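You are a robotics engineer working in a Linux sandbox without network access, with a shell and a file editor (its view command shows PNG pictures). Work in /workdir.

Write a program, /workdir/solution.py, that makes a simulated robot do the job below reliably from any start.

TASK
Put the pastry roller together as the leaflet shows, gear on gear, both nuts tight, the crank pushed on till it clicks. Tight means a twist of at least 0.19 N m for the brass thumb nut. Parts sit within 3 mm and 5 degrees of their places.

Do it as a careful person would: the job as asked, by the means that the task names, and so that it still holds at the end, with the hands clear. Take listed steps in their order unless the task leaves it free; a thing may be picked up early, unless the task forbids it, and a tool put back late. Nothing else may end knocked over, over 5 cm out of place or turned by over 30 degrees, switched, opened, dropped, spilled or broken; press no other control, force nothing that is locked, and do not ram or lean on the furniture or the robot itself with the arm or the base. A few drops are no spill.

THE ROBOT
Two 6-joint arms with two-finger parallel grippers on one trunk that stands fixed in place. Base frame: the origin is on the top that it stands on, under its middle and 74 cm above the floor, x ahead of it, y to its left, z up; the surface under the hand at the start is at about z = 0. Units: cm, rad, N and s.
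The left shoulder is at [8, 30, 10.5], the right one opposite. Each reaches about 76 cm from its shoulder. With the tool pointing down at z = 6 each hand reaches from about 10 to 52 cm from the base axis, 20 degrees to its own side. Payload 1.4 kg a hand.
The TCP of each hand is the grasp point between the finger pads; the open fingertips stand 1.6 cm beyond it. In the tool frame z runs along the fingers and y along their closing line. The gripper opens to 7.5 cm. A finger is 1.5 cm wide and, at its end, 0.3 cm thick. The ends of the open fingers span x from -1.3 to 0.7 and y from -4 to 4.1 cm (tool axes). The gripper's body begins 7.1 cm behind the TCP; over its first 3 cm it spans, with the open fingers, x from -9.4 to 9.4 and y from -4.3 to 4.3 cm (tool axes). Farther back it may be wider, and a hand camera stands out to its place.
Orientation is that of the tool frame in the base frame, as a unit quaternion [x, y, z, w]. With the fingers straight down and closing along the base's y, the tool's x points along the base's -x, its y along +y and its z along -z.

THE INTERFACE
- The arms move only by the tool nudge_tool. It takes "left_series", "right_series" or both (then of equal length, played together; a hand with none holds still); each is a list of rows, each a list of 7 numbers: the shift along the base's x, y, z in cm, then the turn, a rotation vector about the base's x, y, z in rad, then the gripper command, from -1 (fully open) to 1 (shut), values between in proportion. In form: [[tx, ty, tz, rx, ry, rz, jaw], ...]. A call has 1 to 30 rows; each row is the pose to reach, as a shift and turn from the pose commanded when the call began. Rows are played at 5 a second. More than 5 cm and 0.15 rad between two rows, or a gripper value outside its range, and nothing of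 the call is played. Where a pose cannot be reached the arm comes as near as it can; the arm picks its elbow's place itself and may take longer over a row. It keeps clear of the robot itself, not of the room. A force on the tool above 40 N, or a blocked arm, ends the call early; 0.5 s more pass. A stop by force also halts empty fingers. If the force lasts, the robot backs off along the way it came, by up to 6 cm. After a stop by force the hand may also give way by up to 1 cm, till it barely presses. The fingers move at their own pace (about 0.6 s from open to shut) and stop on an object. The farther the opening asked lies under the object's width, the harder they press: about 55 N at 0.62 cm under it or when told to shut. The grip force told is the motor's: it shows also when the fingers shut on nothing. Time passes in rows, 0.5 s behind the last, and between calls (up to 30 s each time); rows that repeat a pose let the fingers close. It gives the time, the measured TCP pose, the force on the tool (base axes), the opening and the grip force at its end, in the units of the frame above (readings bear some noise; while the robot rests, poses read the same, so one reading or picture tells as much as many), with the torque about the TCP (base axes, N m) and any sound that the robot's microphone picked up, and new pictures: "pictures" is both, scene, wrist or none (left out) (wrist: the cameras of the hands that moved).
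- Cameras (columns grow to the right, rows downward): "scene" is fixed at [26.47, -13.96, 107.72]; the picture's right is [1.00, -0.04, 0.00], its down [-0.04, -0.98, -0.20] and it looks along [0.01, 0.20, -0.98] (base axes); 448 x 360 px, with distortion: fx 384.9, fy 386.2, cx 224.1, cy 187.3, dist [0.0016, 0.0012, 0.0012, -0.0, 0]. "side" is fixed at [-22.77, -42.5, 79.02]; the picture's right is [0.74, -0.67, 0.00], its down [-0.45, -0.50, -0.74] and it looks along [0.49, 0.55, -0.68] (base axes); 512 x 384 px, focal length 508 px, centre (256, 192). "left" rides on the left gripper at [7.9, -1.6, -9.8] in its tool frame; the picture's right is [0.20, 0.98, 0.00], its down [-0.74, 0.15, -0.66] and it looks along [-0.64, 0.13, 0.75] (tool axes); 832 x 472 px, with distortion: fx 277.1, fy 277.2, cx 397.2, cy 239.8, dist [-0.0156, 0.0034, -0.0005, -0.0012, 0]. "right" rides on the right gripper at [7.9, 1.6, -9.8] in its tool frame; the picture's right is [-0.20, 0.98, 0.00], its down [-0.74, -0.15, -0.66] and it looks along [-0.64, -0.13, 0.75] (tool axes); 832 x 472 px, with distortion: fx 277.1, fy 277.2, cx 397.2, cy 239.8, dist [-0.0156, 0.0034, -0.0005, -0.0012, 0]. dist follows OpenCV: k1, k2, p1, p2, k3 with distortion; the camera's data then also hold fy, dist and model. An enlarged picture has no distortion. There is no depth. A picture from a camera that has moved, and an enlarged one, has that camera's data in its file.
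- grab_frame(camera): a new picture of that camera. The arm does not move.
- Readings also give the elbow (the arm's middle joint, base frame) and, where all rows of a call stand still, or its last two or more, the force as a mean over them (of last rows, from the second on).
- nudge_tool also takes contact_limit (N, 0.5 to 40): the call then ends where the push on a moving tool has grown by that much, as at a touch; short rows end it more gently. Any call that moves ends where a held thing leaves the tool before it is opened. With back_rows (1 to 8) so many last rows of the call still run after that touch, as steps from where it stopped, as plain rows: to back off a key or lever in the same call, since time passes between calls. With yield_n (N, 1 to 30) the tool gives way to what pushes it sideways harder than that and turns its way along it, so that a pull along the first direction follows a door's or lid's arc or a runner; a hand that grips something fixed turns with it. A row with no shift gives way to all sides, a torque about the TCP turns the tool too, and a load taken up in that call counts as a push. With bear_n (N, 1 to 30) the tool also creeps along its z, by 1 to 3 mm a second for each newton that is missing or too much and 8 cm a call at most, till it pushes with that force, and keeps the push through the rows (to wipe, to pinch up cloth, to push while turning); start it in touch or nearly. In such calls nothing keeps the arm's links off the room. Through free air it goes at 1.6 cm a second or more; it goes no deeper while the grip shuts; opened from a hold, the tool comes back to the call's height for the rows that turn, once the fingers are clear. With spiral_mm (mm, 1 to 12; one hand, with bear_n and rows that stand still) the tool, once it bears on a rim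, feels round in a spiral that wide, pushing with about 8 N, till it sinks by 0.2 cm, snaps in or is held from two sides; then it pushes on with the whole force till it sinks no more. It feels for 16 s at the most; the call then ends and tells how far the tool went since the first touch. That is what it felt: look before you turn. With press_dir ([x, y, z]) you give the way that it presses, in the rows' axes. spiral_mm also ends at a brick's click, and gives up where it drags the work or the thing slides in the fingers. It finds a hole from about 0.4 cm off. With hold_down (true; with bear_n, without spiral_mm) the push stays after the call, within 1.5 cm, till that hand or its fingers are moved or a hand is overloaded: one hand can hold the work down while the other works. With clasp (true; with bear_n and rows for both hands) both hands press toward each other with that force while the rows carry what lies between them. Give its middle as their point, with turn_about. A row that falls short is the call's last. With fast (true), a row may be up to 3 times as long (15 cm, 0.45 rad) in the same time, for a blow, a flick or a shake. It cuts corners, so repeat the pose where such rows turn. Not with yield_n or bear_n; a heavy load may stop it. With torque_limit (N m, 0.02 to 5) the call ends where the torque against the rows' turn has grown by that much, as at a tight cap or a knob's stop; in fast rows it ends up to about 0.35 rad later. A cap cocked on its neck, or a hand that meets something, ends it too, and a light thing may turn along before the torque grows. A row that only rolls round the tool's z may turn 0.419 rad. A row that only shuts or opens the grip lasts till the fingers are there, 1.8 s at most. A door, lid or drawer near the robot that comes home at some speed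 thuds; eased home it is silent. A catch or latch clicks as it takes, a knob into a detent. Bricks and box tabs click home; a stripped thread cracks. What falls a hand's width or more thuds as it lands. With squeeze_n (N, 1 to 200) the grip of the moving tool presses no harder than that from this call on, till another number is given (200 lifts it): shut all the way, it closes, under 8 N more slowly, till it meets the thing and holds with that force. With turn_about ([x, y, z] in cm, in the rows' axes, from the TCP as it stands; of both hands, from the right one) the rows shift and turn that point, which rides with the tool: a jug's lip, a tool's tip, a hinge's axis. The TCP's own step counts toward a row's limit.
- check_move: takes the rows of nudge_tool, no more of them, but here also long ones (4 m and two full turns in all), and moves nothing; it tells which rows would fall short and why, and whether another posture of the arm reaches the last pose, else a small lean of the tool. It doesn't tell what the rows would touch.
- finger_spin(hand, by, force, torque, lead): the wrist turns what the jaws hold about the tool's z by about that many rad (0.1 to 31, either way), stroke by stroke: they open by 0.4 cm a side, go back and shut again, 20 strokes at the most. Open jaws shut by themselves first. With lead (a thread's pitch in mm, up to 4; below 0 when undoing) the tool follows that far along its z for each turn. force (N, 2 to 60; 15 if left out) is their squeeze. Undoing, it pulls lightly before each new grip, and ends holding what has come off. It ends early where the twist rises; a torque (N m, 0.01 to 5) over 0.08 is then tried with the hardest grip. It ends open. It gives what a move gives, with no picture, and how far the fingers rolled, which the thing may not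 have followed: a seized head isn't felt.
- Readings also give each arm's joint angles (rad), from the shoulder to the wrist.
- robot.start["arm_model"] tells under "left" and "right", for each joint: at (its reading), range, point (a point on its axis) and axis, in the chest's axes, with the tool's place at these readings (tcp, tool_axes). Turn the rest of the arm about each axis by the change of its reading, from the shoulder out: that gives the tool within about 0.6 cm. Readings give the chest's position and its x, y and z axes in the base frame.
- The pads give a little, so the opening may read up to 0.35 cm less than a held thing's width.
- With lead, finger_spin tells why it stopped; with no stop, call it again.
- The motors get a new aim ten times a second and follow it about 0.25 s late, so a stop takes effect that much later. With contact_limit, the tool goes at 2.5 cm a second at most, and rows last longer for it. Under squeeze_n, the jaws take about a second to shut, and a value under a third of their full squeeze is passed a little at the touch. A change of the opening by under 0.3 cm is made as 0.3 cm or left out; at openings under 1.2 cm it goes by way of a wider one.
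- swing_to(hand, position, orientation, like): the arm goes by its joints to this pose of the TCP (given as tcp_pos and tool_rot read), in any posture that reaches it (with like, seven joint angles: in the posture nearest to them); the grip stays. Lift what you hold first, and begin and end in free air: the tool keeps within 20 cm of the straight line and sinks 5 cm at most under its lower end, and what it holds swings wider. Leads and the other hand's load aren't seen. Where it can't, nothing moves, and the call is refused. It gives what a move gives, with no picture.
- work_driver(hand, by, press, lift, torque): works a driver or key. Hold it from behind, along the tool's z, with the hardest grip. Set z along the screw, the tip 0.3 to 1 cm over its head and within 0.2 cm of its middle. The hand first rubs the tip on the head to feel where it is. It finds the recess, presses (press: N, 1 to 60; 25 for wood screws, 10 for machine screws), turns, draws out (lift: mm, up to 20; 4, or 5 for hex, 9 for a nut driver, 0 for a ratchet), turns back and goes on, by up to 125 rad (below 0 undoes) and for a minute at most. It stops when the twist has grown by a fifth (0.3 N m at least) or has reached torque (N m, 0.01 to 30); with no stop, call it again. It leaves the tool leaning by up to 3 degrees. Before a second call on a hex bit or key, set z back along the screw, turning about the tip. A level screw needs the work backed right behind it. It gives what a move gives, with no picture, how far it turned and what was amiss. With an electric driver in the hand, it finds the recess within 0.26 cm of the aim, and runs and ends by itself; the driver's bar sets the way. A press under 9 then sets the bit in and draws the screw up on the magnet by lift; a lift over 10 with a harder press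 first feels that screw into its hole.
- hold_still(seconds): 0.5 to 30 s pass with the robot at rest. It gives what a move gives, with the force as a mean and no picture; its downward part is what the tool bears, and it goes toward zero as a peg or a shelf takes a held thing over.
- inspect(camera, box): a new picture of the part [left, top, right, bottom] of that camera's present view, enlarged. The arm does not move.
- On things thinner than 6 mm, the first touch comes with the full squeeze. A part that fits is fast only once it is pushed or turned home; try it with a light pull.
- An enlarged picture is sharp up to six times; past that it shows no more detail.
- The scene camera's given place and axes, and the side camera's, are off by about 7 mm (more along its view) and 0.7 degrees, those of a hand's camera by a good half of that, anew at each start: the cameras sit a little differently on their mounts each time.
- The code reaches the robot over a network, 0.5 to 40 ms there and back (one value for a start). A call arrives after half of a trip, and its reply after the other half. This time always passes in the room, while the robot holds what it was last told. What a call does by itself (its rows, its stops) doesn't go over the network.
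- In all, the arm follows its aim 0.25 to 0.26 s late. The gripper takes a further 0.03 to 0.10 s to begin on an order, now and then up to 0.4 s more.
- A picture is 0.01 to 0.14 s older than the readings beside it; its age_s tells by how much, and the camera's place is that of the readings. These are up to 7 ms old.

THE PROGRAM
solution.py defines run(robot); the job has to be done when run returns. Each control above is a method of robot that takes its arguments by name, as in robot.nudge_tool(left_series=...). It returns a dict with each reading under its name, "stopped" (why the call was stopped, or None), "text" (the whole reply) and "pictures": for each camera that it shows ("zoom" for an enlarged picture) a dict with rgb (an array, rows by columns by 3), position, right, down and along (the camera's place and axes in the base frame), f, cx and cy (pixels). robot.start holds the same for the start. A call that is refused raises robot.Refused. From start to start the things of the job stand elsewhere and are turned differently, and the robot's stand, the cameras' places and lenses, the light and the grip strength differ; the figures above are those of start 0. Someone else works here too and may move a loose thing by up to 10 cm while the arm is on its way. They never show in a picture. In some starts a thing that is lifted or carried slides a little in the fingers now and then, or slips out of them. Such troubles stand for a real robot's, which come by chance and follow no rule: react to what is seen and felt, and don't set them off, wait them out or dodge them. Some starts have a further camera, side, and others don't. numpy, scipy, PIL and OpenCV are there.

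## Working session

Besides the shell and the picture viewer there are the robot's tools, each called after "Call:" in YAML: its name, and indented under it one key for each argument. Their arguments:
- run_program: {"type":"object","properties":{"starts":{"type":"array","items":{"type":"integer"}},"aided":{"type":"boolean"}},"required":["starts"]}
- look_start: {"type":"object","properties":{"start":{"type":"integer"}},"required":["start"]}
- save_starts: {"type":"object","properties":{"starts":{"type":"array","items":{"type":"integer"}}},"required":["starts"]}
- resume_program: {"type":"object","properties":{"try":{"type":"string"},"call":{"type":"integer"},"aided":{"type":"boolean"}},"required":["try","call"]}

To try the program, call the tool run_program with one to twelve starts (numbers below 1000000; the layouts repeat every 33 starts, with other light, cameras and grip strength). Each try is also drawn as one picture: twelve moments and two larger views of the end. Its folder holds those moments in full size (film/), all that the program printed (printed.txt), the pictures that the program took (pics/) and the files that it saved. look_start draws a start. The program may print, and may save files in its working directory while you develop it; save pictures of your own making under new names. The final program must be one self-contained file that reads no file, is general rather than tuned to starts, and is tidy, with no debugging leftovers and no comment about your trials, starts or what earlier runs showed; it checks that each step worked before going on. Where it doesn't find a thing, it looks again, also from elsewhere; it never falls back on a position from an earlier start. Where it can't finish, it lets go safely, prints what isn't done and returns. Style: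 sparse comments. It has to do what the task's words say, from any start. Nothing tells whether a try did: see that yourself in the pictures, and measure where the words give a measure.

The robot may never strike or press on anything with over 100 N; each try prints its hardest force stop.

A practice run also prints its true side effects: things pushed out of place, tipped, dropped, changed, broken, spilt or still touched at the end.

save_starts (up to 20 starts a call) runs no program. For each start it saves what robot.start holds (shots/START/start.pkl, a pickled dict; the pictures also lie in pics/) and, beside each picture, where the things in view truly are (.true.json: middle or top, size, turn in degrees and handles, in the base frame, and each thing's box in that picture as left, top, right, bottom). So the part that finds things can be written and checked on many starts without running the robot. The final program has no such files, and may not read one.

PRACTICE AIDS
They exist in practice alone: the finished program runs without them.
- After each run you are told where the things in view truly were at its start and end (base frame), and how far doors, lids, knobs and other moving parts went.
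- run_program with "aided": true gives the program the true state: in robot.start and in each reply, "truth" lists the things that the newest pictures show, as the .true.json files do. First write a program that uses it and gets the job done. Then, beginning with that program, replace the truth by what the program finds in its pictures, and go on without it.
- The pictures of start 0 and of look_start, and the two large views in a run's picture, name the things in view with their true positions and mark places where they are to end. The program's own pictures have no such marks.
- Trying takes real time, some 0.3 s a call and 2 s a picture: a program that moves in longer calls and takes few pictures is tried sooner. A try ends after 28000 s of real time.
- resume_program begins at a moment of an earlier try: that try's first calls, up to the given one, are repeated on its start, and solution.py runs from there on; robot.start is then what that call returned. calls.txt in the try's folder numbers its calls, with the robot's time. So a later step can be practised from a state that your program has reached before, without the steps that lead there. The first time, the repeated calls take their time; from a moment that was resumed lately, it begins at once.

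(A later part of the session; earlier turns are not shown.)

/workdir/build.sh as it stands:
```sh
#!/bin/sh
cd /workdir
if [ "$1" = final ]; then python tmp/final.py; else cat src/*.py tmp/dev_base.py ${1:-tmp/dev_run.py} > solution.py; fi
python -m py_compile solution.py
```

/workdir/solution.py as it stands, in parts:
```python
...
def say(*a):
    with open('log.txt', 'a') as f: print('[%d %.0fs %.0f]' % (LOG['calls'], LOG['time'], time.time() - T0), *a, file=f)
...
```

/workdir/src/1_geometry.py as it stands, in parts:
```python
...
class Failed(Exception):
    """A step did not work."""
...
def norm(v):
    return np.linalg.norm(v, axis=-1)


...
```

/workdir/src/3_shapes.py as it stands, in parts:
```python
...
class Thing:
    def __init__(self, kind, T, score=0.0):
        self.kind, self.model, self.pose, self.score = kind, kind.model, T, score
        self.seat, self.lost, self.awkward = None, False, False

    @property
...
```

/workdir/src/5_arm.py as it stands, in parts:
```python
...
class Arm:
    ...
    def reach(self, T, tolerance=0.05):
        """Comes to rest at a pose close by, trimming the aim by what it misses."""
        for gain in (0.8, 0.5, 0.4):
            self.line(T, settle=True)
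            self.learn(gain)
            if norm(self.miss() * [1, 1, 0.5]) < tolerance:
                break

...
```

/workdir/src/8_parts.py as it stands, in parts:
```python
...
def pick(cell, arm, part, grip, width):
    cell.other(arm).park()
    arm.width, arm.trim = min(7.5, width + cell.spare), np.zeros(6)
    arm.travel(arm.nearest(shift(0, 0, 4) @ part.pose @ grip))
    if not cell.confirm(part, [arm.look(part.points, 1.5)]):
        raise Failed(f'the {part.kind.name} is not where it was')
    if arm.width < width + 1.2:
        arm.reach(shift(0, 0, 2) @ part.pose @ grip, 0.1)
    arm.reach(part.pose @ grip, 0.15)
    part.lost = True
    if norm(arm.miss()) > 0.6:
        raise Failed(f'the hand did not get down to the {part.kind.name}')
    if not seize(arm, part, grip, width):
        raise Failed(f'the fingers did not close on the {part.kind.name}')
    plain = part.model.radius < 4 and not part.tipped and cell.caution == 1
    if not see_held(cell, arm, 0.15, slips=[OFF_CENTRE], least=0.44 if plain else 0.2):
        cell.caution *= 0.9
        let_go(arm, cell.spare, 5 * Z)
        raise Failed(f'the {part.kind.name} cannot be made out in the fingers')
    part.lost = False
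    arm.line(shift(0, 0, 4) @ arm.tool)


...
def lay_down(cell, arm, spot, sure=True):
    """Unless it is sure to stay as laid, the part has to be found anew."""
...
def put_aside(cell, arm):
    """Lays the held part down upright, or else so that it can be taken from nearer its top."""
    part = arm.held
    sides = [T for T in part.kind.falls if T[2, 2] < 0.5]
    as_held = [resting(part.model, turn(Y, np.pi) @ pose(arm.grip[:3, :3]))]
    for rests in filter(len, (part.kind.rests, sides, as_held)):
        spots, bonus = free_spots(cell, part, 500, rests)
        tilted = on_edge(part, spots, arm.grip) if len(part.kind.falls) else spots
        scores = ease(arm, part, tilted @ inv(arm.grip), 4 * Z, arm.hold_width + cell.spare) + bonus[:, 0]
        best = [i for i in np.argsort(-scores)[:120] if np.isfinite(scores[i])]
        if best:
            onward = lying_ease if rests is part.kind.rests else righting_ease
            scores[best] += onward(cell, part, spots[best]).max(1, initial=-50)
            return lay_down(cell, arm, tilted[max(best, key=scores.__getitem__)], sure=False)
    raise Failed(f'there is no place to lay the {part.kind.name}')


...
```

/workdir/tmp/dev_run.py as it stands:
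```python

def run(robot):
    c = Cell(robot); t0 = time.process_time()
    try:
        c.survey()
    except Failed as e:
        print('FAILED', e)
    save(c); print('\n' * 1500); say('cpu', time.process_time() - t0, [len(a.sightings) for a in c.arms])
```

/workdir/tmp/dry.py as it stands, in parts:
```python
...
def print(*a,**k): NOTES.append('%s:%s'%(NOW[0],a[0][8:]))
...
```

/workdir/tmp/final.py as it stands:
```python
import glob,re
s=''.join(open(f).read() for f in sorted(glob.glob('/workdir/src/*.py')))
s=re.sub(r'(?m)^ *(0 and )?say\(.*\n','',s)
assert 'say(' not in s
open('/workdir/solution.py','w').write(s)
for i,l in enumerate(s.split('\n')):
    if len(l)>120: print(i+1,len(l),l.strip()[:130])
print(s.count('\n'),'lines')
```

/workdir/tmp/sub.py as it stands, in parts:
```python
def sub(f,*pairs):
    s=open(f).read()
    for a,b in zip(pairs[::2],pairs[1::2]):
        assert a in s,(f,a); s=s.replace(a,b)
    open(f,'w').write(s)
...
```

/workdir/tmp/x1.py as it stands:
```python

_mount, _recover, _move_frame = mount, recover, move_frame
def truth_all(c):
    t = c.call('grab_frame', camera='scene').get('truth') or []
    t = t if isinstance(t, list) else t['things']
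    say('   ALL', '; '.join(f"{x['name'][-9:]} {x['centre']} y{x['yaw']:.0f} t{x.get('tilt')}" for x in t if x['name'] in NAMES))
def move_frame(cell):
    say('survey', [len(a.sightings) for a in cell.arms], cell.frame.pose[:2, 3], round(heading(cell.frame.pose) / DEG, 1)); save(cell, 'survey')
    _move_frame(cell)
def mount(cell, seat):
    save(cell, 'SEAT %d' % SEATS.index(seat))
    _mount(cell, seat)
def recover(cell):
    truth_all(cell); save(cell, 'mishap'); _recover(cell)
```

```bash
cd /workdir/tmp && cat > ed.py <<'EOF'
from sub import *
f='../src/8_parts.py'
sub(f,"    raise Failed(f'there is no place to lay the {part.kind.name}')\n","    lay_down(cell, arm, part.taken_from, sure=False)\n")
sub(f,'''    """Lays the held part down upright, or else so that it can be taken from nearer its top."""''','''    """Lays the held part down upright, or so that it can be taken from nearer its top, or else where it was."""''')
sub(f,"""    arm.reach(part.pose @ grip, 0.15)
    part.lost = True
""","""    arm.reach(part.pose @ grip, 0.15)
    part.lost, part.taken_from = True, part.pose
""")
f='../src/3_shapes.py'
sub(f,"        self.seat, self.lost, self.awkward = None, False, False\n","        self.seat, self.taken_from, self.lost, self.awkward = None, T, False, False\n")
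EOF
python ed.py; cd ..; ./build.sh tmp/x1.py; cat tmp/lib.py | head -20; (OMP_NUM_THREADS=1 timeout 500 python tmp/dry.py "[694]+list(range(700,712))" 1.2 0.15 > tmp/d694.txt 2>&1 &) ; OMP_NUM_THREADS=1 timeout 500 python tmp/dry.py "range(712,724)" 1.2 0.15; sleep 30; cat tmp/d694.txt
```

```text
import pickle,sys,os,time,glob
for f in sorted(glob.glob('/workdir/src/[1-9]*.py')): exec(compile(open(f).read(),f,'exec'))
np.set_printoptions(precision=3,suppress=True,linewidth=200)
Model.halo=getattr(Model,'halo',.05)
def draw(p,items,k=1,im=None,gamma=.75):
    if im is None: im=cv2.resize((255*np.clip(p.rgb/230,0,1)**gamma).astype(np.uint8),None,fx=k,fy=k,interpolation=cv2.INTER_CUBIC if k>1 else cv2.INTER_AREA)
    for n,(m,T) in enumerate(items):
        P,t=p.visible(m,T)
        for e in(-.25,0,.25):
            for u,v in p.project(apply(inv(p.camera)@T,P+e*m.spacing*t))*k:
                if 0<=u<im.shape[1]-1 and 0<=v<im.shape[0]-1: im[int(v),int(u)]=[(255,0,255),(0,80,255)][n%2 if len(items)==2 else 0]
    return im
def sheet(ims,cols,name='/workdir/tmp/a.png',w=None):
    if w: ims=[cv2.resize(i,(w,int(i.shape[0]*w/i.shape[1])),interpolation=cv2.INTER_AREA) for i in ims]
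    h=max(i.shape[0] for i in ims);w=max(i.shape[1] for i in ims)
    ims=[np.pad(i,((0,h-i.shape[0]),(0,w-i.shape[1]),(0,0))) for i in ims];ims+=[ims[0]*0]*(-len(ims)%cols)
    cv2.imwrite(name,np.vstack([np.hstack(ims[k:k+cols]) for k in range(0,len(ims),cols)])[...,::-1])
def bundle(views,build,par,free,reaches,prior=.3):
    """views: dicts(pics,T,spread[,prior]); build(par,view)->Model"""
    par0=dict(par);nv=len(views)
712 ok [26. 11.] 37 22s 
713 ok [ 24. -20.] -54 33s 0:close ['line', 'pick'] 0.6 1.0 x1
714 ok [29. 10.] 52 42s 12:no hand can bring the nut to its place. x2
715 ok [26. 10.] 65 37s 6:no hand can bring the short roller to its place. x1
716 ok [27.  9.] 48 41s 
717 ok [29. 12.] 71 39s 
718 ok [18.  3.] 3 20s 
719 ok [31. 11.] 67 28s 13:no hand can bring the crank to its place. x2
720 ok [ 25. -19.] -49 30s 0:close ['line', 'pick'] 0.6 1.0 x1
721 ok [18.  3.] 5 46s 2:no hand can bring the bearing to its place. x1
722 ok [ 26. -21.] -63 22s 13:close ['line', 'pick'] 0.4 1.0 x1
723 ok [29. 11.] 54 23s 0:close ['line', 'pick'] 0.1 1.0 x1
694 ok [22.  2.] 18 18s 
700 ok [ 32. -19.] 119 41s 
701 ok [28. 12.] 32 48s 2:no hand can bring the bearing to its place. x2; 13:no hand can bring the crank to its place. x1
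702 ok [29. 11.] 51 44s 3:no hand can bring the long roller to its place. x5; 3:close ['line', 'reach'] -0.1 1.0 x1; 3:close ['line', 'pick'] 0.4 1.0 x1
703 ok [25.  7.] 15 43s 
704 ok [21.  4.] 7 33s 
705 ok [ 33. -20.] 133 23s 
706 ok [24.  9.] 36 32s 
707 ok [18.  5.] 12 37s 0:close ['line', 'pick'] -1.0 1.0 x1; 2:no hand can bring the bearing to its place. x2
708 ok [ 26. -20.] -52 36s 0:close ['line', 'pick'] 0.0 1.0 x1; 0:the right arm did not get through: there is no free way. x1
709 ok [17.  5.] 21 30s 
710 ok [26.  7.] 28 22s 
```

```bash
cd /workdir && ./build.sh final && awk 'length>120' solution.py | wc -l && grep -c "say(" solution.py; wc -l solution.py; cp solution.py tmp/final_candidate_3.py; rm -rf tmp/src_bak14; cp -r src tmp/src_bak14; python -m pyflakes solution.py 2>&1 | head
```

```text
2223 lines
0
0
2223 solution.py
python3.13: No module named pyflakes
```

Call:
run_program:
  starts: [345,346,347,348,349,350,351,352,353,354,355,356]
  aided: false

```text
start 345: the program ran to its end; ended at 1455 s after 630 calls; force stops 0; side effects: none; picture: runs/048_start345/film.png
truly, at the start (base frame, cm): dough roller frame middle [28.5, -19.0, 7.8], turned -36.0 degrees; brass bearing middle [23.7, 13.6, 1.3], turned -94.0 degrees; brass bearing middle [30.5, 13.2, 1.3], turned -94.0 degrees; spacer block middle [23.3, 7.2, 2.3], turned -94.0 degrees; spacer block middle [30.1, 6.8, 2.3], turned -94.0 degrees; pressure block middle [22.9, 0.8, 1.1], turned -94.0 degrees; pressure block middle [29.7, 0.4, 1.1], turned -94.0 degrees; long-axle roller middle [31.1, -51.1, 2.3], turned -177.0 degrees; short-axle roller middle [24.0, -50.3, 2.3], turned -176.0 degrees; feed table middle [45.2, -45.9, 4.0], turned 177.0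 degrees; cheek cap middle [41.2, 12.7, 1.0], turned -94.0 degrees; cheek cap middle [40.9, 6.9, 1.0], turned -94.0 degrees; crank middle [41.3, -57.9, 1.5], turned 4.0 degrees; brass thumb nut middle [36.9, 0.4, 1.2], turned -94.0 degrees; brass thumb nut middle [43.4, -0.1, 1.2], turned -94.0 degrees; roller leaflet middle [60.0, -20.0, 13.3], turned -90.0 degrees
truly, at the end (base frame, cm): dough roller frame middle [27.2, -22.0, 7.8], turned -55.0 degrees; brass bearing middle [23.9, -13.8, 7.1], turned -55.0 degrees; brass bearing middle [33.8, -27.7, 7.1], turned -55.0 degrees; spacer block middle [33.8, -27.8, 9.9], turned -54.0 degrees; spacer block middle [23.9, -13.8, 9.9], turned -55.0 degrees; pressure block middle [33.8, -27.7, 12.5], turned -55.0 degrees; pressure block middle [23.9, -13.8, 12.5], turned -55.0 degrees; long-axle roller middle [29.2, -21.3, 7.4], turned -145.0 degrees; short-axle roller middle [28.5, -20.2, 11.2], turned 35.0 degrees; feed table middle [24.0, -24.2, 5.3], turned 125.0 degrees; cheek cap middle [33.8, -27.7, 13.8], turned -54.0 degrees; cheek cap middle [23.9, -13.8, 13.8], turned -54.0 degrees; crank middle [37.2, -32.2, 5.2], turned 35.0 degrees; brass thumb nut middle [26.0, -12.4, 15.1], turned -134.0 degrees; brass thumb nut middle [35.8, -26.3, 15.1], turned -111.0 degrees; cream tray middle [32.9, -50.9, 0.6], turned -86.0 degrees
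Mishap: the feed table slipped from the fingers.
Mishap: the bearing slipped from the fingers.
The pastry roller is put together.

start 346: the program ran to its end; ended at 1312 s after 598 calls; force stops 0; side effects: none; picture: runs/048_start346/film.png
truly, at the start (base frame, cm): dough roller frame middle [34.7, 5.8, 7.8], turned 15.0 degrees; brass bearing middle [24.0, 43.4, 1.3], turned -90.0 degrees; brass bearing middle [30.8, 43.4, 1.3], turned -90.0 degrees; spacer block middle [24.0, 37.0, 2.3], turned -90.0 degrees; spacer block middle [30.8, 37.0, 2.3], turned -90.0 degrees; pressure block middle [24.0, 30.6, 1.1], turned -90.0 degrees; pressure block middle [30.8, 30.6, 1.1], turned -90.0 degrees; long-axle roller middle [29.4, -20.0, 2.3], turned 179.0 degrees; short-axle roller middle [22.4, -18.9, 2.3], turned -179.0 degrees; feed table middle [43.4, -17.4, 4.0], turned 6.0 degrees; cheek cap middle [41.5, 43.6, 1.0], turned -90.0 degrees; cheek cap middle [41.5, 37.8, 1.0], turned -90.0 degrees; crank middle [39.2, -27.4, 1.5], turned 1.0 degrees; brass thumb nut middle [38.0, 31.0, 1.2], turned -90.0 degrees; brass thumb nut middle [44.5, 31.0, 1.2], turned -90.0 degrees; grey tray middle [34.5, 37.0, 0.6], turned -90.0 degrees
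truly, at the end (base frame, cm): dough roller frame middle [21.3, 5.8, 7.8], turned 24.0 degrees; brass bearing middle [12.7, 4.1, 7.1], turned -155.0 degrees; brass bearing middle [28.2, 11.1, 7.1], turned -156.0 degrees; spacer block middle [28.2, 11.1, 9.9], turned 25.0 degrees; spacer block middle [12.7, 4.1, 9.9], turned -156.0 degrees; pressure block middle [28.2, 11.1, 12.5], turned -155.0 degrees; pressure block middle [12.7, 4.1, 12.5], turned -156.0 degrees; long-axle roller middle [21.0, 7.8, 7.4], turned -66.0 degrees; short-axle roller middle [19.9, 7.4, 11.2], turned -66.0 degrees; feed table middle [23.0, 2.3, 5.3], turned 24.0 degrees; cheek cap middle [12.7, 4.1, 13.8], turned -155.0 degrees; cheek cap middle [28.2, 11.1, 13.8], turned -155.0 degrees; crank middle [33.2, 13.7, 5.2], turned 115.0 degrees; brass thumb nut middle [27.2, 13.5, 15.1], turned -84.0 degrees; brass thumb nut middle [11.7, 6.4, 15.1], turned 162.0 degrees; yellow t-shirt middle [21.2, -50.0, 2.2], its own corners (two of the hem, then the upper outer ends) [[16.1, -52.3, 0.3], [21.6, -49.4, 0.2], [24.4, -56.2, 0.1], [16.8, -38.5, 0.2]], the middle of its top edge [25.7, -46.5, 0.2], 22% lying open
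The pastry roller is put together.

start 347: the program ran to its end; ended at 1384 s after 624 calls; force stops 0; side effects: none; picture: runs/048_start347/film.png
truly, at the start (base frame, cm): dough roller frame middle [36.4, 15.1, 7.8], turned 9.0 degrees; brass bearing middle [24.0, 43.4, 1.3], turned -90.0 degrees; brass bearing middle [30.8, 43.4, 1.3], turned -90.0 degrees; spacer block middle [24.0, 37.0, 2.3], turned -90.0 degrees; spacer block middle [30.8, 37.0, 2.3], turned -90.0 degrees; pressure block middle [24.0, 30.6, 1.1], turned -90.0 degrees; pressure block middle [30.8, 30.6, 1.1], turned -90.0 degrees; long-axle roller middle [29.4, -20.1, 2.3], turned -168.0 degrees; short-axle roller middle [22.3, -20.4, 2.3], turned -169.0 degrees; feed table middle [38.5, -12.5, 4.2], turned -78.0 degrees; cheek cap middle [41.5, 43.6, 1.0], turned -90.0 degrees; cheek cap middle [41.5, 37.8, 1.0], turned -90.0 degrees; crank middle [40.4, -25.4, 1.5], turned 12.0 degrees; brass thumb nut middle [38.0, 31.0, 1.2], turned -90.0 degrees; brass thumb nut middle [44.5, 31.0, 1.2], turned -90.0 degrees; grey tray middle [34.5, 37.0, 0.6], turned -90.0 degrees
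truly, at the end (base frame, cm): dough roller frame middle [25.9, 9.3, 7.8], turned 36.0 degrees; brass bearing middle [17.8, 5.9, 7.1], turned -144.0 degrees; brass bearing middle [31.6, 15.8, 7.1], turned -144.0 degrees; spacer block middle [31.6, 15.8, 9.9], turned 36.0 degrees; spacer block middle [17.8, 5.9, 9.9], turned -144.0 degrees; pressure block middle [31.6, 15.8, 12.5], turned -144.0 degrees; pressure block middle [17.8, 5.9, 12.5], turned -144.0 degrees; long-axle roller middle [25.2, 11.2, 7.4], turned -54.0 degrees; short-axle roller middle [24.2, 10.4, 11.2], turned -54.0 degrees; feed table middle [28.2, 6.0, 5.3], turned -144.0 degrees; cheek cap middle [31.6, 15.8, 13.8], turned -144.0 degrees; cheek cap middle [17.8, 5.9, 13.8], turned -144.0 degrees; crank middle [36.1, 19.3, 5.2], turned 126.0 degrees; brass thumb nut middle [30.2, 17.9, 15.1], turned 155.0 degrees; brass thumb nut middle [16.4, 8.0, 15.1], turned -154.0 degrees; yellow t-shirt middle [21.2, -50.0, 2.2], its own corners (two of the hem, then the upper outer ends) [[16.1, -52.3, 0.3], [21.6, -49.4, 0.2], [24.4, -56.2, 0.1], [16.8, -38.5, 0.2]], the middle of its top edge [25.7, -46.5, 0.2], 22% lying open
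Mishap: the cap slipped from the fingers.
The pastry roller is put together.

start 348: the program ran to its end; ended at 1461 s after 631 calls; force stops 0; side effects: none; picture: runs/048_start348/film.png
truly, at the start (base frame, cm): dough roller frame middle [36.2, -20.1, 7.8], turned 141.0 degrees; brass bearing middle [23.4, 12.0, 1.3], turned -91.0 degrees; brass bearing middle [30.2, 11.9, 1.3], turned -91.0 degrees; spacer block middle [23.3, 5.6, 2.3], turned -91.0 degrees; spacer block middle [30.1, 5.5, 2.3], turned -91.0 degrees; pressure block middle [23.2, -0.8, 1.1], turned -91.0 degrees; pressure block middle [30.0, -0.9, 1.1], turned -91.0 degrees; long-axle roller middle [29.8, -50.4, 2.3], turned -170.0 degrees; short-axle roller middle [22.7, -50.4, 2.3], turned -171.0 degrees; feed table middle [39.2, -43.2, 4.2], turned -80.0 degrees; cheek cap middle [40.9, 11.9, 1.0], turned -91.0 degrees; cheek cap middle [40.8, 6.1, 1.0], turned -91.0 degrees; crank middle [40.6, -56.1, 1.5], turned 10.0 degrees; brass thumb nut middle [37.2, -0.6, 1.2], turned -91.0 degrees; brass thumb nut middle [43.7, -0.7, 1.2], turned -91.0 degrees; roller leaflet middle [60.0, -20.0, 13.3], turned -90.0 degrees
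truly, at the end (base frame, cm): dough roller frame middle [32.9, -21.0, 7.8], turned 123.0 degrees; brass bearing middle [26.6, -15.0, 7.1], turned -56.0 degrees; brass bearing middle [35.9, -29.3, 7.1], turned -57.0 degrees; spacer block middle [36.0, -29.2, 9.9], turned -57.0 degrees; spacer block middle [26.6, -15.0, 9.9], turned -57.0 degrees; pressure block middle [36.0, -29.2, 12.5], turned -57.0 degrees; pressure block middle [26.5, -15.0, 12.5], turned -57.0 degrees; long-axle roller middle [31.0, -21.6, 7.4], turned 33.0 degrees; short-axle roller middle [31.7, -22.6, 11.2], turned 33.0 degrees; feed table middle [36.2, -18.8, 5.3], turned -57.0 degrees; cheek cap middle [26.6, -15.1, 13.8], turned 123.0 degrees; cheek cap middle [36.0, -29.2, 13.8], turned -57.0 degrees; crank middle [23.5, -10.3, 5.2], turned -146.0 degrees; brass thumb nut middle [24.5, -16.4, 15.1], turned -174.0 degrees; brass thumb nut middle [33.8, -30.6, 15.1], turned 149.0 degrees; cream tray middle [31.7, -50.0, 0.6], turned -80.0 degrees
Mishap: the cap slipped from the fingers.
The pastry roller is put together.

start 349: the program ran to its end; ended at 1552 s after 688 calls; force stops 0; side effects: none; picture: runs/048_start349/film.png
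truly, at the start (base frame, cm): dough roller frame middle [35.8, 12.3, 7.8], turned -36.0 degrees; brass bearing middle [24.0, 43.4, 1.3], turned -90.0 degrees; brass bearing middle [30.8, 43.4, 1.3], turned -90.0 degrees; spacer block middle [24.0, 37.0, 2.3], turned -90.0 degrees; spacer block middle [30.8, 37.0, 2.3], turned -90.0 degrees; pressure block middle [24.0, 30.6, 1.1], turned -90.0 degrees; pressure block middle [30.8, 30.6, 1.1], turned -90.0 degrees; long-axle roller middle [29.8, -17.7, 2.3], turned 178.0 degrees; short-axle roller middle [22.9, -16.2, 2.3], turned 177.0 degrees; feed table middle [40.5, -12.6, 4.2], turned -92.0 degrees; cheek cap middle [41.5, 43.6, 1.0], turned -90.0 degrees; cheek cap middle [41.5, 37.8, 1.0], turned -90.0 degrees; crank middle [39.2, -25.5, 1.5], turned -2.0 degrees; brass thumb nut middle [38.0, 31.0, 1.2], turned -90.0 degrees; brass thumb nut middle [44.5, 31.0, 1.2], turned -90.0 degrees; grey tray middle [34.5, 37.0, 0.6], turned -90.0 degrees
truly, at the end (base frame, cm): dough roller frame middle [28.0, 11.0, 7.8], turned 31.0 degrees; brass bearing middle [19.6, 8.3, 7.1], turned -149.0 degrees; brass bearing middle [34.3, 17.0, 7.1], turned -149.0 degrees; spacer block middle [34.2, 17.0, 9.9], turned 31.0 degrees; spacer block middle [19.6, 8.3, 9.9], turned -149.0 degrees; pressure block middle [34.2, 17.0, 12.5], turned -149.0 degrees; pressure block middle [19.6, 8.3, 12.5], turned -149.0 degrees; long-axle roller middle [27.4, 13.0, 7.4], turned -59.0 degrees; short-axle roller middle [26.4, 12.3, 11.2], turned -59.0 degrees; feed table middle [29.9, 7.5, 5.3], turned -149.0 degrees; cheek cap middle [19.6, 8.3, 13.8], turned -150.0 degrees; cheek cap middle [34.2, 17.0, 13.8], turned -149.0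 degrees; crank middle [39.1, 19.8, 5.2], turned -60.0 degrees; brass thumb nut middle [33.0, 19.2, 15.1], turned -37.0 degrees; brass thumb nut middle [18.3, 10.5, 15.1], turned -113.0 degrees; yellow t-shirt middle [21.2, -50.0, 2.2], its own corners (two of the hem, then the upper outer ends) [[16.1, -52.3, 0.3], [21.6, -49.4, 0.2], [24.4, -56.2, 0.1], [16.8, -38.5, 0.2]], the middle of its top edge [25.7, -46.5, 0.2], 22% lying open
Mishap: the pressure block is not where it was.
The pastry roller is put together.

start 350: the program ran to its end; ended at 1316 s after 610 calls; force stops 0; side effects: none; picture: runs/048_start350/film.png
truly, at the start (base frame, cm): dough roller frame middle [29.3, -19.1, 7.8], turned -10.0 degrees; brass bearing middle [23.3, 12.4, 1.3], turned -90.0 degrees; brass bearing middle [30.1, 12.4, 1.3], turned -90.0 degrees; spacer block middle [23.2, 6.0, 2.3], turned -90.0 degrees; spacer block middle [30.0, 6.0, 2.3], turned -90.0 degrees; pressure block middle [23.2, -0.4, 1.1], turned -90.0 degrees; pressure block middle [30.0, -0.4, 1.1], turned -90.0 degrees; long-axle roller middle [30.1, -48.3, 2.3], turned 170.0 degrees; short-axle roller middle [23.3, -46.1, 2.3], turned 173.0 degrees; feed table middle [44.8, -49.3, 4.0], turned -14.0 degrees; cheek cap middle [40.8, 12.5, 1.0], turned -90.0 degrees; cheek cap middle [40.7, 6.7, 1.0], turned -90.0 degrees; crank middle [38.6, -57.1, 1.5], turned -8.0 degrees; brass thumb nut middle [37.2, -0.1, 1.2], turned -90.0 degrees; brass thumb nut middle [43.7, -0.1, 1.2], turned -90.0 degrees; yellow t-shirt middle [21.2, -80.0, 2.2], its own corners (two of the hem, then the upper outer ends) [[16.1, -82.3, 0.3], [21.6, -79.4, 0.2], [24.4, -86.2, 0.1], [16.8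, -68.5, 0.2]], the middle of its top edge [25.7, -76.5, 0.2], 22% lying open
truly, at the end (base frame, cm): dough roller frame middle [23.4, -16.8, 7.8], turned -28.0 degrees; brass bearing middle [16.7, -11.0, 7.1], turned -28.0 degrees; brass bearing middle [31.8, -18.9, 7.1], turned -28.0 degrees; spacer block middle [31.9, -18.9, 9.9], turned -28.0 degrees; spacer block middle [16.7, -11.0, 9.9], turned -28.0 degrees; pressure block middle [31.8, -19.0, 12.5], turned -28.0 degrees; pressure block middle [16.7, -11.1, 12.5], turned -28.0 degrees; long-axle roller middle [24.8, -15.2, 7.4], turned -118.0 degrees; short-axle roller middle [23.9, -14.8, 11.2], turned 62.0 degrees; feed table middle [21.5, -20.3, 5.3], turned -28.0 degrees; cheek cap middle [31.8, -19.0, 13.8], turned -27.0 degrees; cheek cap middle [16.7, -11.1, 13.8], turned -27.0 degrees; crank middle [36.8, -21.6, 5.2], turned -118.0 degrees; brass thumb nut middle [33.0, -16.7, 15.1], turned 149.0 degrees; brass thumb nut middle [17.9, -8.9, 15.1], turned -86.0 degrees; cream tray middle [32.0, -48.6, 0.6], turned -98.0 degrees
The pastry roller is put together.

start 351: the program ran to its end; ended at 1538 s after 698 calls; force stops 0; side effects: none; picture: runs/048_start351/film.png
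truly, at the start (base frame, cm): dough roller frame middle [33.3, 9.5, 7.8], turned 157.0 degrees; brass bearing middle [23.7, 43.3, 1.3], turned -95.0 degrees; brass bearing middle [30.5, 42.8, 1.3], turned -95.0 degrees; spacer block middle [23.2, 36.9, 2.3], turned -95.0 degrees; spacer block middle [29.9, 36.4, 2.3], turned -95.0 degrees; pressure block middle [22.6, 30.6, 1.1], turned -95.0 degrees; pressure block middle [29.4, 30.0, 1.1], turned -95.0 degrees; long-axle roller middle [29.1, -18.1, 2.3], turned -179.0 degrees; short-axle roller middle [22.1, -17.0, 2.3], turned -180.0 degrees; feed table middle [39.5, -12.4, 4.2], turned -89.0 degrees; cheek cap middle [41.1, 42.1, 1.0], turned -95.0 degrees; cheek cap middle [40.7, 36.3, 1.0], turned -95.0 degrees; crank middle [38.9, -25.4, 1.5], turned 1.0 degrees; brass thumb nut middle [36.6, 29.8, 1.2], turned -95.0 degrees; brass thumb nut middle [43.1, 29.3, 1.2], turned -95.0 degrees; grey tray middle [33.6, 36.1, 0.6], turned -95.0 degrees
truly, at the end (base frame, cm): dough roller frame middle [27.7, 9.8, 7.8], turned 65.0 degrees; brass bearing middle [22.3, 2.9, 7.1], turned -115.0 degrees; brass bearing middle [29.6, 18.3, 7.1], turned -115.0 degrees; spacer block middle [29.5, 18.3, 9.9], turned 65.0 degrees; spacer block middle [22.3, 3.0, 9.9], turned -115.0 degrees; pressure block middle [29.6, 18.3, 12.5], turned 65.0 degrees; pressure block middle [22.3, 3.0, 12.5], turned -115.0 degrees; long-axle roller middle [26.2, 11.1, 7.4], turned -25.0 degrees; short-axle roller middle [25.7, 10.1, 11.2], turned 155.0 degrees; feed table middle [31.3, 8.2, 5.3], turned -115.0 degrees; cheek cap middle [29.6, 18.3, 13.8], turned -115.0 degrees; cheek cap middle [22.3, 2.9, 13.8], turned -115.0 degrees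; crank middle [31.9, 23.5, 5.2], turned 155.0 degrees; brass thumb nut middle [20.0, 4.1, 15.1], turned -110.0 degrees; brass thumb nut middle [27.3, 19.4, 15.1], turned -136.0 degrees; yellow t-shirt middle [21.2, -50.0, 2.2], its own corners (two of the hem, then the upper outer ends) [[16.1, -52.3, 0.3], [21.6, -49.4, 0.2], [24.4, -56.2, 0.1], [16.8, -38.5, 0.2]], the middle of its top edge [25.7, -46.5, 0.2], 22% lying open
The pastry roller is put together.

start 352: the program ran to its end; ended at 1417 s after 622 calls; force stops 0; side effects: none; picture: runs/048_start352/film.png
truly, at the start (base frame, cm): dough roller frame middle [29.4, 7.3, 7.8], turned 100.0 degrees; brass bearing middle [23.1, 43.3, 1.3], turned -87.0 degrees; brass bearing middle [29.9, 43.6, 1.3], turned -87.0 degrees; spacer block middle [23.4, 36.9, 2.3], turned -87.0 degrees; spacer block middle [30.2, 37.2, 2.3], turned -87.0 degrees; pressure block middle [23.8, 30.5, 1.1], turned -87.0 degrees; pressure block middle [30.6, 30.8, 1.1], turned -87.0 degrees; long-axle roller middle [31.3, -19.9, 2.3], turned 180.0 degrees; short-axle roller middle [24.3, -18.7, 2.3], turned -179.0 degrees; feed table middle [40.8, -11.3, 4.2], turned 162.0 degrees; cheek cap middle [40.6, 44.4, 1.0], turned -87.0 degrees; cheek cap middle [40.9, 38.6, 1.0], turned -87.0 degrees; crank middle [41.0, -27.4, 1.5], turned 0.0 degrees; brass thumb nut middle [37.7, 31.6, 1.2], turned -87.0 degrees; brass thumb nut middle [44.2, 31.9, 1.2], turned -87.0 degrees; grey tray middle [33.9, 37.4, 0.6], turned -87.0 degrees
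truly, at the end (base frame, cm): dough roller frame middle [30.3, 10.4, 7.8], turned 59.0 degrees; brass bearing middle [24.2, 4.1, 7.1], turned -121.0 degrees; brass bearing middle [33.0, 18.7, 7.1], turned -121.0 degrees; spacer block middle [33.0, 18.7, 9.9], turned 59.0 degrees; spacer block middle [24.1, 4.1, 9.9], turned -121.0 degrees; pressure block middle [33.0, 18.6, 12.5], turned -121.0 degrees; pressure block middle [24.1, 4.1, 12.5], turned -121.0 degrees; long-axle roller middle [28.9, 11.9, 7.4], turned -31.0 degrees; short-axle roller middle [28.3, 10.9, 11.2], turned -32.0 degrees; feed table middle [33.7, 8.3, 5.3], turned -121.0 degrees; cheek cap middle [24.1, 4.2, 13.8], turned -121.0 degrees; cheek cap middle [33.0, 18.6, 13.8], turned -121.0 degrees; crank middle [35.8, 23.6, 5.2], turned 149.0 degrees; brass thumb nut middle [22.0, 5.5, 15.1], turned -113.0 degrees; brass thumb nut middle [30.9, 20.0, 15.1], turned -52.0 degrees; yellow t-shirt middle [21.2, -50.0, 2.2], its own corners (two of the hem, then the upper outer ends) [[16.1, -52.3, 0.3], [21.6, -49.4, 0.2], [24.4, -56.2, 0.1], [16.8, -38.5, 0.2]], the middle of its top edge [25.7, -46.5, 0.2], 22% lying open
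The pastry roller is put together.

start 353: the program ran to its end; ended at 1494 s after 659 calls; force stops 0; side effects: none; picture: runs/048_start353/film.png
truly, at the start (base frame, cm): dough roller frame middle [35.9, 11.4, 7.8], turned 68.0 degrees; brass bearing middle [24.0, 43.4, 1.3], turned -90.0 degrees; brass bearing middle [30.8, 43.4, 1.3], turned -90.0 degrees; spacer block middle [24.0, 37.0, 2.3], turned -90.0 degrees; spacer block middle [30.8, 37.0, 2.3], turned -90.0 degrees; pressure block middle [24.0, 30.6, 1.1], turned -90.0 degrees; pressure block middle [30.8, 30.6, 1.1], turned -90.0 degrees; long-axle roller middle [29.1, -19.4, 2.3], turned 173.0 degrees; short-axle roller middle [22.2, -17.5, 2.3], turned 175.0 degrees; feed table middle [39.2, -16.6, 4.2], turned 4.0 degrees; cheek cap middle [41.5, 43.6, 1.0], turned -90.0 degrees; cheek cap middle [41.5, 37.8, 1.0], turned -90.0 degrees; crank middle [38.0, -27.8, 1.5], turned -6.0 degrees; brass thumb nut middle [38.0, 31.0, 1.2], turned -90.0 degrees; brass thumb nut middle [44.5, 31.0, 1.2], turned -90.0 degrees; grey tray middle [34.5, 37.0, 0.6], turned -90.0 degrees
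truly, at the end (base frame, cm): dough roller frame middle [31.7, 10.1, 7.8], turned 50.0 degrees; brass bearing middle [24.7, 4.9, 7.1], turned -131.0 degrees; brass bearing middle [35.7, 17.9, 7.1], turned -130.0 degrees; spacer block middle [35.7, 17.8, 9.9], turned 50.0 degrees; spacer block middle [24.7, 4.8, 9.9], turned -130.0 degrees; pressure block middle [35.7, 17.9, 12.5], turned 50.0 degrees; pressure block middle [24.7, 4.9, 12.5], turned -130.0 degrees; long-axle roller middle [30.6, 11.8, 7.4], turned -40.0 degrees; short-axle roller middle [29.9, 11.0, 11.2], turned -40.0 degrees; feed table middle [34.8, 7.5, 5.3], turned 50.0 degrees; cheek cap middle [24.7, 4.8, 13.8], turned -130.0 degrees; cheek cap middle [35.7, 17.8, 13.8], turned -130.0 degrees; crank middle [39.3, 22.2, 5.2], turned 140.0 degrees; brass thumb nut middle [22.8, 6.5, 15.1], turned -100.0 degrees; brass thumb nut middle [33.8, 19.5, 15.1], turned -123.0 degrees; yellow t-shirt middle [21.2, -50.0, 2.2], its own corners (two of the hem, then the upper outer ends) [[16.1, -52.3, 0.3], [21.6, -49.4, 0.2], [24.4, -56.2, 0.1], [16.8, -38.5, 0.2]], the middle of its top edge [25.7, -46.5, 0.2], 22% lying open
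Mishap: the spacer is not where it was.
Mishap: the nut slipped from the fingers.
The pastry roller is put together.

start 354: the program ran to its end; ended at 1586 s after 680 calls; force stops 0; side effects: none; picture: runs/048_start354/film.png
truly, at the start (base frame, cm): dough roller frame middle [29.4, 9.9, 7.8], turned 179.0 degrees; brass bearing middle [24.0, 43.4, 1.3], turned -90.0 degrees; brass bearing middle [30.8, 43.4, 1.3], turned -90.0 degrees; spacer block middle [24.0, 37.0, 2.3], turned -90.0 degrees; spacer block middle [30.8, 37.0, 2.3], turned -90.0 degrees; pressure block middle [24.0, 30.6, 1.1], turned -90.0 degrees; pressure block middle [30.8, 30.6, 1.1], turned -90.0 degrees; long-axle roller middle [30.9, -19.0, 2.3], turned 173.0 degrees; short-axle roller middle [24.0, -17.1, 2.3], turned 175.0 degrees; feed table middle [44.2, -16.1, 4.2], turned 89.0 degrees; cheek cap middle [41.5, 43.6, 1.0], turned -90.0 degrees; cheek cap middle [41.5, 37.8, 1.0], turned -90.0 degrees; crank middle [39.8, -27.4, 1.5], turned -6.0 degrees; brass thumb nut middle [38.0, 31.0, 1.2], turned -90.0 degrees; brass thumb nut middle [44.5, 31.0, 1.2], turned -90.0 degrees; grey tray middle [34.5, 37.0, 0.6], turned -90.0 degrees
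truly, at the end (base frame, cm): dough roller frame middle [29.6, 9.9, 7.8], turned 64.0 degrees; brass bearing middle [24.0, 3.1, 7.1], turned -116.0 degrees; brass bearing middle [31.5, 18.3, 7.1], turned -116.0 degrees; spacer block middle [31.5, 18.4, 9.9], turned 63.0 degrees; spacer block middle [24.0, 3.1, 9.9], turned -116.0 degrees; pressure block middle [31.5, 18.3, 12.5], turned 64.0 degrees; pressure block middle [24.0, 3.1, 12.5], turned -116.0 degrees; long-axle roller middle [28.1, 11.3, 7.4], turned -26.0 degrees; short-axle roller middle [27.6, 10.3, 11.2], turned -26.0 degrees; feed table middle [33.1, 8.1, 5.3], turned 64.0 degrees; cheek cap middle [31.6, 18.3, 13.8], turned -116.0 degrees; cheek cap middle [24.0, 3.1, 13.8], turned -116.0 degrees; crank middle [34.0, 23.5, 5.2], turned 154.0 degrees; brass thumb nut middle [21.8, 4.3, 15.1], turned 172.0 degrees; brass thumb nut middle [29.3, 19.5, 15.1], turned 149.0 degrees; yellow t-shirt middle [21.2, -50.0, 2.2], its own corners (two of the hem, then the upper outer ends) [[16.1, -52.3, 0.3], [21.6, -49.4, 0.2], [24.4, -56.2, 0.1], [16.8, -38.5, 0.2]], the middle of its top edge [25.7, -46.5, 0.2], 22% lying open
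The pastry roller is put together.

start 355: the program ran to its end; ended at 1509 s after 681 calls; force stops 0; side effects: none; picture: runs/048_start355/film.png
truly, at the start (base frame, cm): dough roller frame middle [37.1, 10.3, 7.8], turned -113.0 degrees; brass bearing middle [23.5, 44.0, 1.3], turned -92.0 degrees; brass bearing middle [30.3, 43.7, 1.3], turned -92.0 degrees; spacer block middle [23.3, 37.6, 2.3], turned -92.0 degrees; spacer block middle [30.1, 37.3, 2.3], turned -92.0 degrees; pressure block middle [23.0, 31.2, 1.1], turned -92.0 degrees; pressure block middle [29.8, 30.9, 1.1], turned -92.0 degrees; long-axle roller middle [32.5, -20.5, 2.3], turned 180.0 degrees; short-axle roller middle [25.5, -19.3, 2.3], turned 179.0 degrees; feed table middle [43.0, -15.0, 4.2], turned -90.0 degrees; cheek cap middle [41.0, 43.4, 1.0], turned -92.0 degrees; cheek cap middle [40.8, 37.7, 1.0], turned -92.0 degrees; crank middle [42.2, -28.0, 1.5], turned 0.0 degrees; brass thumb nut middle [37.0, 31.0, 1.2], turned -92.0 degrees; brass thumb nut middle [43.5, 30.7, 1.2], turned -92.0 degrees; grey tray middle [33.8, 37.2, 0.6], turned -92.0 degrees
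truly, at the end (base frame, cm): dough roller frame middle [21.9, 4.8, 7.8], turned 18.0 degrees; brass bearing middle [13.1, 4.1, 7.1], turned -162.0 degrees; brass bearing middle [29.3, 9.3, 7.1], turned -162.0 degrees; spacer block middle [29.3, 9.3, 9.9], turned 18.0 degrees; spacer block middle [13.1, 4.1, 9.9], turned -162.0 degrees; pressure block middle [29.4, 9.3, 12.5], turned -162.0 degrees; pressure block middle [13.1, 4.1, 12.5], turned -162.0 degrees; long-axle roller middle [21.8, 6.9, 7.4], turned -72.0 degrees; short-axle roller middle [20.7, 6.5, 11.2], turned -72.0 degrees; feed table middle [23.1, 1.0, 5.3], turned -162.0 degrees; cheek cap middle [29.3, 9.3, 13.8], turned -162.0 degrees; cheek cap middle [13.1, 4.1, 13.8], turned -162.0 degrees; crank middle [34.8, 10.9, 5.2], turned -72.0 degrees; brass thumb nut middle [12.4, 6.5, 15.1], turned 56.0 degrees; brass thumb nut middle [28.6, 11.7, 15.1], turned 118.0 degrees; yellow t-shirt middle [21.2, -50.0, 2.2], its own corners (two of the hem, then the upper outer ends) [[16.1, -52.3, 0.3], [21.6, -49.4, 0.2], [24.4, -56.2, 0.1], [16.8, -38.5, 0.2]], the middle of its top edge [25.7, -46.5, 0.2], 22% lying open
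The pastry roller is put together.

start 356: the program ran to its end; ended at 1415 s after 620 calls; force stops 0; side effects: none; picture: runs/048_start356/film.png
truly, at the start (base frame, cm): dough roller frame middle [30.9, 10.8, 7.8], turned 67.0 degrees; brass bearing middle [24.0, 43.4, 1.3], turned -90.0 degrees; brass bearing middle [30.8, 43.4, 1.3], turned -90.0 degrees; spacer block middle [24.0, 37.0, 2.3], turned -90.0 degrees; spacer block middle [30.8, 37.0, 2.3], turned -90.0 degrees; pressure block middle [24.0, 30.6, 1.1], turned -90.0 degrees; pressure block middle [30.8, 30.6, 1.1], turned -90.0 degrees; long-axle roller middle [29.9, -19.4, 2.3], turned 169.0 degrees; short-axle roller middle [23.3, -17.0, 2.3], turned 170.0 degrees; feed table middle [44.8, -11.6, 4.0], turned -89.0 degrees; cheek cap middle [41.5, 43.6, 1.0], turned -90.0 degrees; cheek cap middle [41.5, 37.8, 1.0], turned -90.0 degrees; crank middle [38.1, -28.5, 1.5], turned -10.0 degrees; brass thumb nut middle [38.0, 31.0, 1.2], turned -90.0 degrees; brass thumb nut middle [44.5, 31.0, 1.2], turned -90.0 degrees; grey tray middle [34.5, 37.0, 0.6], turned -90.0 degrees
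truly, at the end (base frame, cm): dough roller frame middle [30.9, 10.8, 7.8], turned 67.0 degrees; brass bearing middle [32.4, 19.4, 7.1], turned -113.0 degrees; brass bearing middle [25.7, 3.7, 7.1], turned -113.0 degrees; spacer block middle [32.4, 19.4, 9.9], turned 67.0 degrees; spacer block middle [25.6, 3.8, 9.9], turned -113.0 degrees; pressure block middle [32.4, 19.5, 12.5], turned 67.0 degrees; pressure block middle [25.7, 3.7, 12.5], turned -113.0 degrees; long-axle roller middle [29.3, 12.1, 7.4], turned -23.0 degrees; short-axle roller middle [28.7, 11.0, 11.2], turned -23.0 degrees; feed table middle [34.6, 10.2, 5.3], turned -113.0 degrees; cheek cap middle [32.4, 19.4, 13.8], turned -113.0 degrees; cheek cap middle [25.7, 3.8, 13.8], turned -113.0 degrees; crank middle [34.6, 24.6, 5.2], turned 157.0 degrees; brass thumb nut middle [30.1, 20.4, 15.1], turned -123.0 degrees; brass thumb nut middle [23.4, 4.8, 15.1], turned 157.0 degrees; yellow t-shirt middle [21.2, -50.0, 2.2], its own corners (two of the hem, then the upper outer ends) [[16.1, -52.3, 0.3], [21.6, -49.4, 0.2], [24.4, -56.2, 0.1], [16.8, -38.5, 0.2]], the middle of its top edge [25.7, -46.5, 0.2], 22% lying open
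Mishap: the bearing slipped from the fingers.
The pastry roller is put together.
```

```bash
cd /workdir && ls runs/048_start345 runs/048_start345/film && cat > tmp/m48.py <<'EOF'
import numpy as np
# frame x y yaw; bearings; spacers; pressure; long; short; table; caps; crank; nuts (from the run's reply)
D={345:"27.2 -22 -55 23.9 -13.8 33.8 -27.7 33.8 -27.8 23.9 -13.8 33.8 -27.7 23.9 -13.8 29.2 -21.3 28.5 -20.2 24 -24.2 33.8 -27.7 23.9 -13.8 37.2 -32.2 26 -12.4 35.8 -26.3",
346:"21.3 5.8 24 12.7 4.1 28.2 11.1 28.2 11.1 12.7 4.1 28.2 11.1 12.7 4.1 21 7.8 19.9 7.4 23 2.3 12.7 4.1 28.2 11.1 33.2 13.7 27.2 13.5 11.7 6.4",
347:"25.9 9.3 36 17.8 5.9 31.6 15.8 31.6 15.8 17.8 5.9 31.6 15.8 17.8 5.9 25.2 11.2 24.2 10.4 28.2 6 31.6 15.8 17.8 5.9 36.1 19.3 30.2 17.9 16.4 8",
348:"32.9 -21 123 26.6 -15 35.9 -29.3 36 -29.2 26.6 -15 36 -29.2 26.5 -15 31 -21.6 31.7 -22.6 36.2 -18.8 26.6 -15.1 36 -29.2 23.5 -10.3 24.5 -16.4 33.8 -30.6",
349:"28 11 31 19.6 8.3 34.3 17 34.2 17 19.6 8.3 34.2 17 19.6 8.3 27.4 13 26.4 12.3 29.9 7.5 19.6 8.3 34.2 17 39.1 19.8 33 19.2 18.3 10.5",
350:"23.4 -16.8 -28 16.7 -11 31.8 -18.9 31.9 -18.9 16.7 -11 31.8 -19 16.7 -11.1 24.8 -15.2 23.9 -14.8 21.5 -20.3 31.8 -19 16.7 -11.1 36.8 -21.6 33 -16.7 17.9 -8.9",
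351:"27.7 9.8 65 22.3 2.9 29.6 18.3 29.5 18.3 22.3 3 29.6 18.3 22.3 3 26.2 11.1 25.7 10.1 31.3 8.2 29.6 18.3 22.3 2.9 31.9 23.5 20 4.1 27.3 19.4",
352:"30.3 10.4 59 24.2 4.1 33 18.7 33 18.7 24.1 4.1 33 18.6 24.1 4.1 28.9 11.9 28.3 10.9 33.7 8.3 24.1 4.2 33 18.6 35.8 23.6 22 5.5 30.9 20",
353:"31.7 10.1 50 24.7 4.9 35.7 17.9 35.7 17.8 24.7 4.8 35.7 17.9 24.7 4.9 30.6 11.8 29.9 11 34.8 7.5 24.7 4.8 35.7 17.8 39.3 22.2 22.8 6.5 33.8 19.5",
354:"29.6 9.9 64 24 3.1 31.5 18.3 31.5 18.4 24 3.1 31.5 18.3 24 3.1 28.1 11.3 27.6 10.3 33.1 8.1 31.6 18.3 24 3.1 34 23.5 21.8 4.3 29.3 19.5",
355:"21.9 4.8 18 13.1 4.1 29.3 9.3 29.3 9.3 13.1 4.1 29.4 9.3 13.1 4.1 21.8 6.9 20.7 6.5 23.1 1 29.3 9.3 13.1 4.1 34.8 10.9 12.4 6.5 28.6 11.7",
356:"30.9 10.8 67 32.4 19.4 25.7 3.7 32.4 19.4 25.6 3.8 32.4 19.5 25.7 3.7 29.3 12.1 28.7 11 34.6 10.2 32.4 19.4 25.7 3.8 34.6 24.6 30.1 20.4 23.4 4.8"}
N='bear bear spac spac pres pres long short table cap cap crank nut nut'.split(); A=[]
for k,s in D.items():
    v=np.array(s.split(),float); z=((v[3::2]-v[0])+1j*(v[4::2]-v[1]))*np.exp(-1j*np.radians(v[2]))
    A.append([(abs(c.real) if N.count(n)>1 else c.real,c.imag) for n,c in zip(N,z)])
A=np.array(A)
for i,n in enumerate(N): print(n,A[:,i].mean(0).round(2),'max dev',np.linalg.norm(A[:,i]-A[:,i].mean(0),axis=1).max().round(2))
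EOF
python tmp/m48.py
```

```text
runs/048_start345:
calls.txt
film
film.png
pics
printed.txt
solution.py

runs/048_start345/film:
00_0s.png
01_42s.png
02_96s.png
03_153s.png
04_235s.png
05_337s.png
06_478s.png
07_665s.png
08_921s.png
09_1081s.png
10_1262s.png
11_1455s.png
bear [8.55 2.  ] max dev 0.09
bear [8.48 1.99] max dev 0.15
spac [8.48 1.98] max dev 0.16
spac [8.56 2.02] max dev 0.13
pres [8.48 1.97] max dev 0.17
pres [8.55 2.02] max dev 0.13
long [0.55 1.98] max dev 0.11
short [-0.62  1.98] max dev 0.16
table [ 0.05 -3.94] max dev 0.89
cap [8.48 1.99] max dev 0.15
cap [8.52 1.97] max dev 0.12
crank [14.12  2.05] max dev 0.33
nut [8.49 4.54] max dev 0.12
nut [8.52 4.48] max dev 0.11
```

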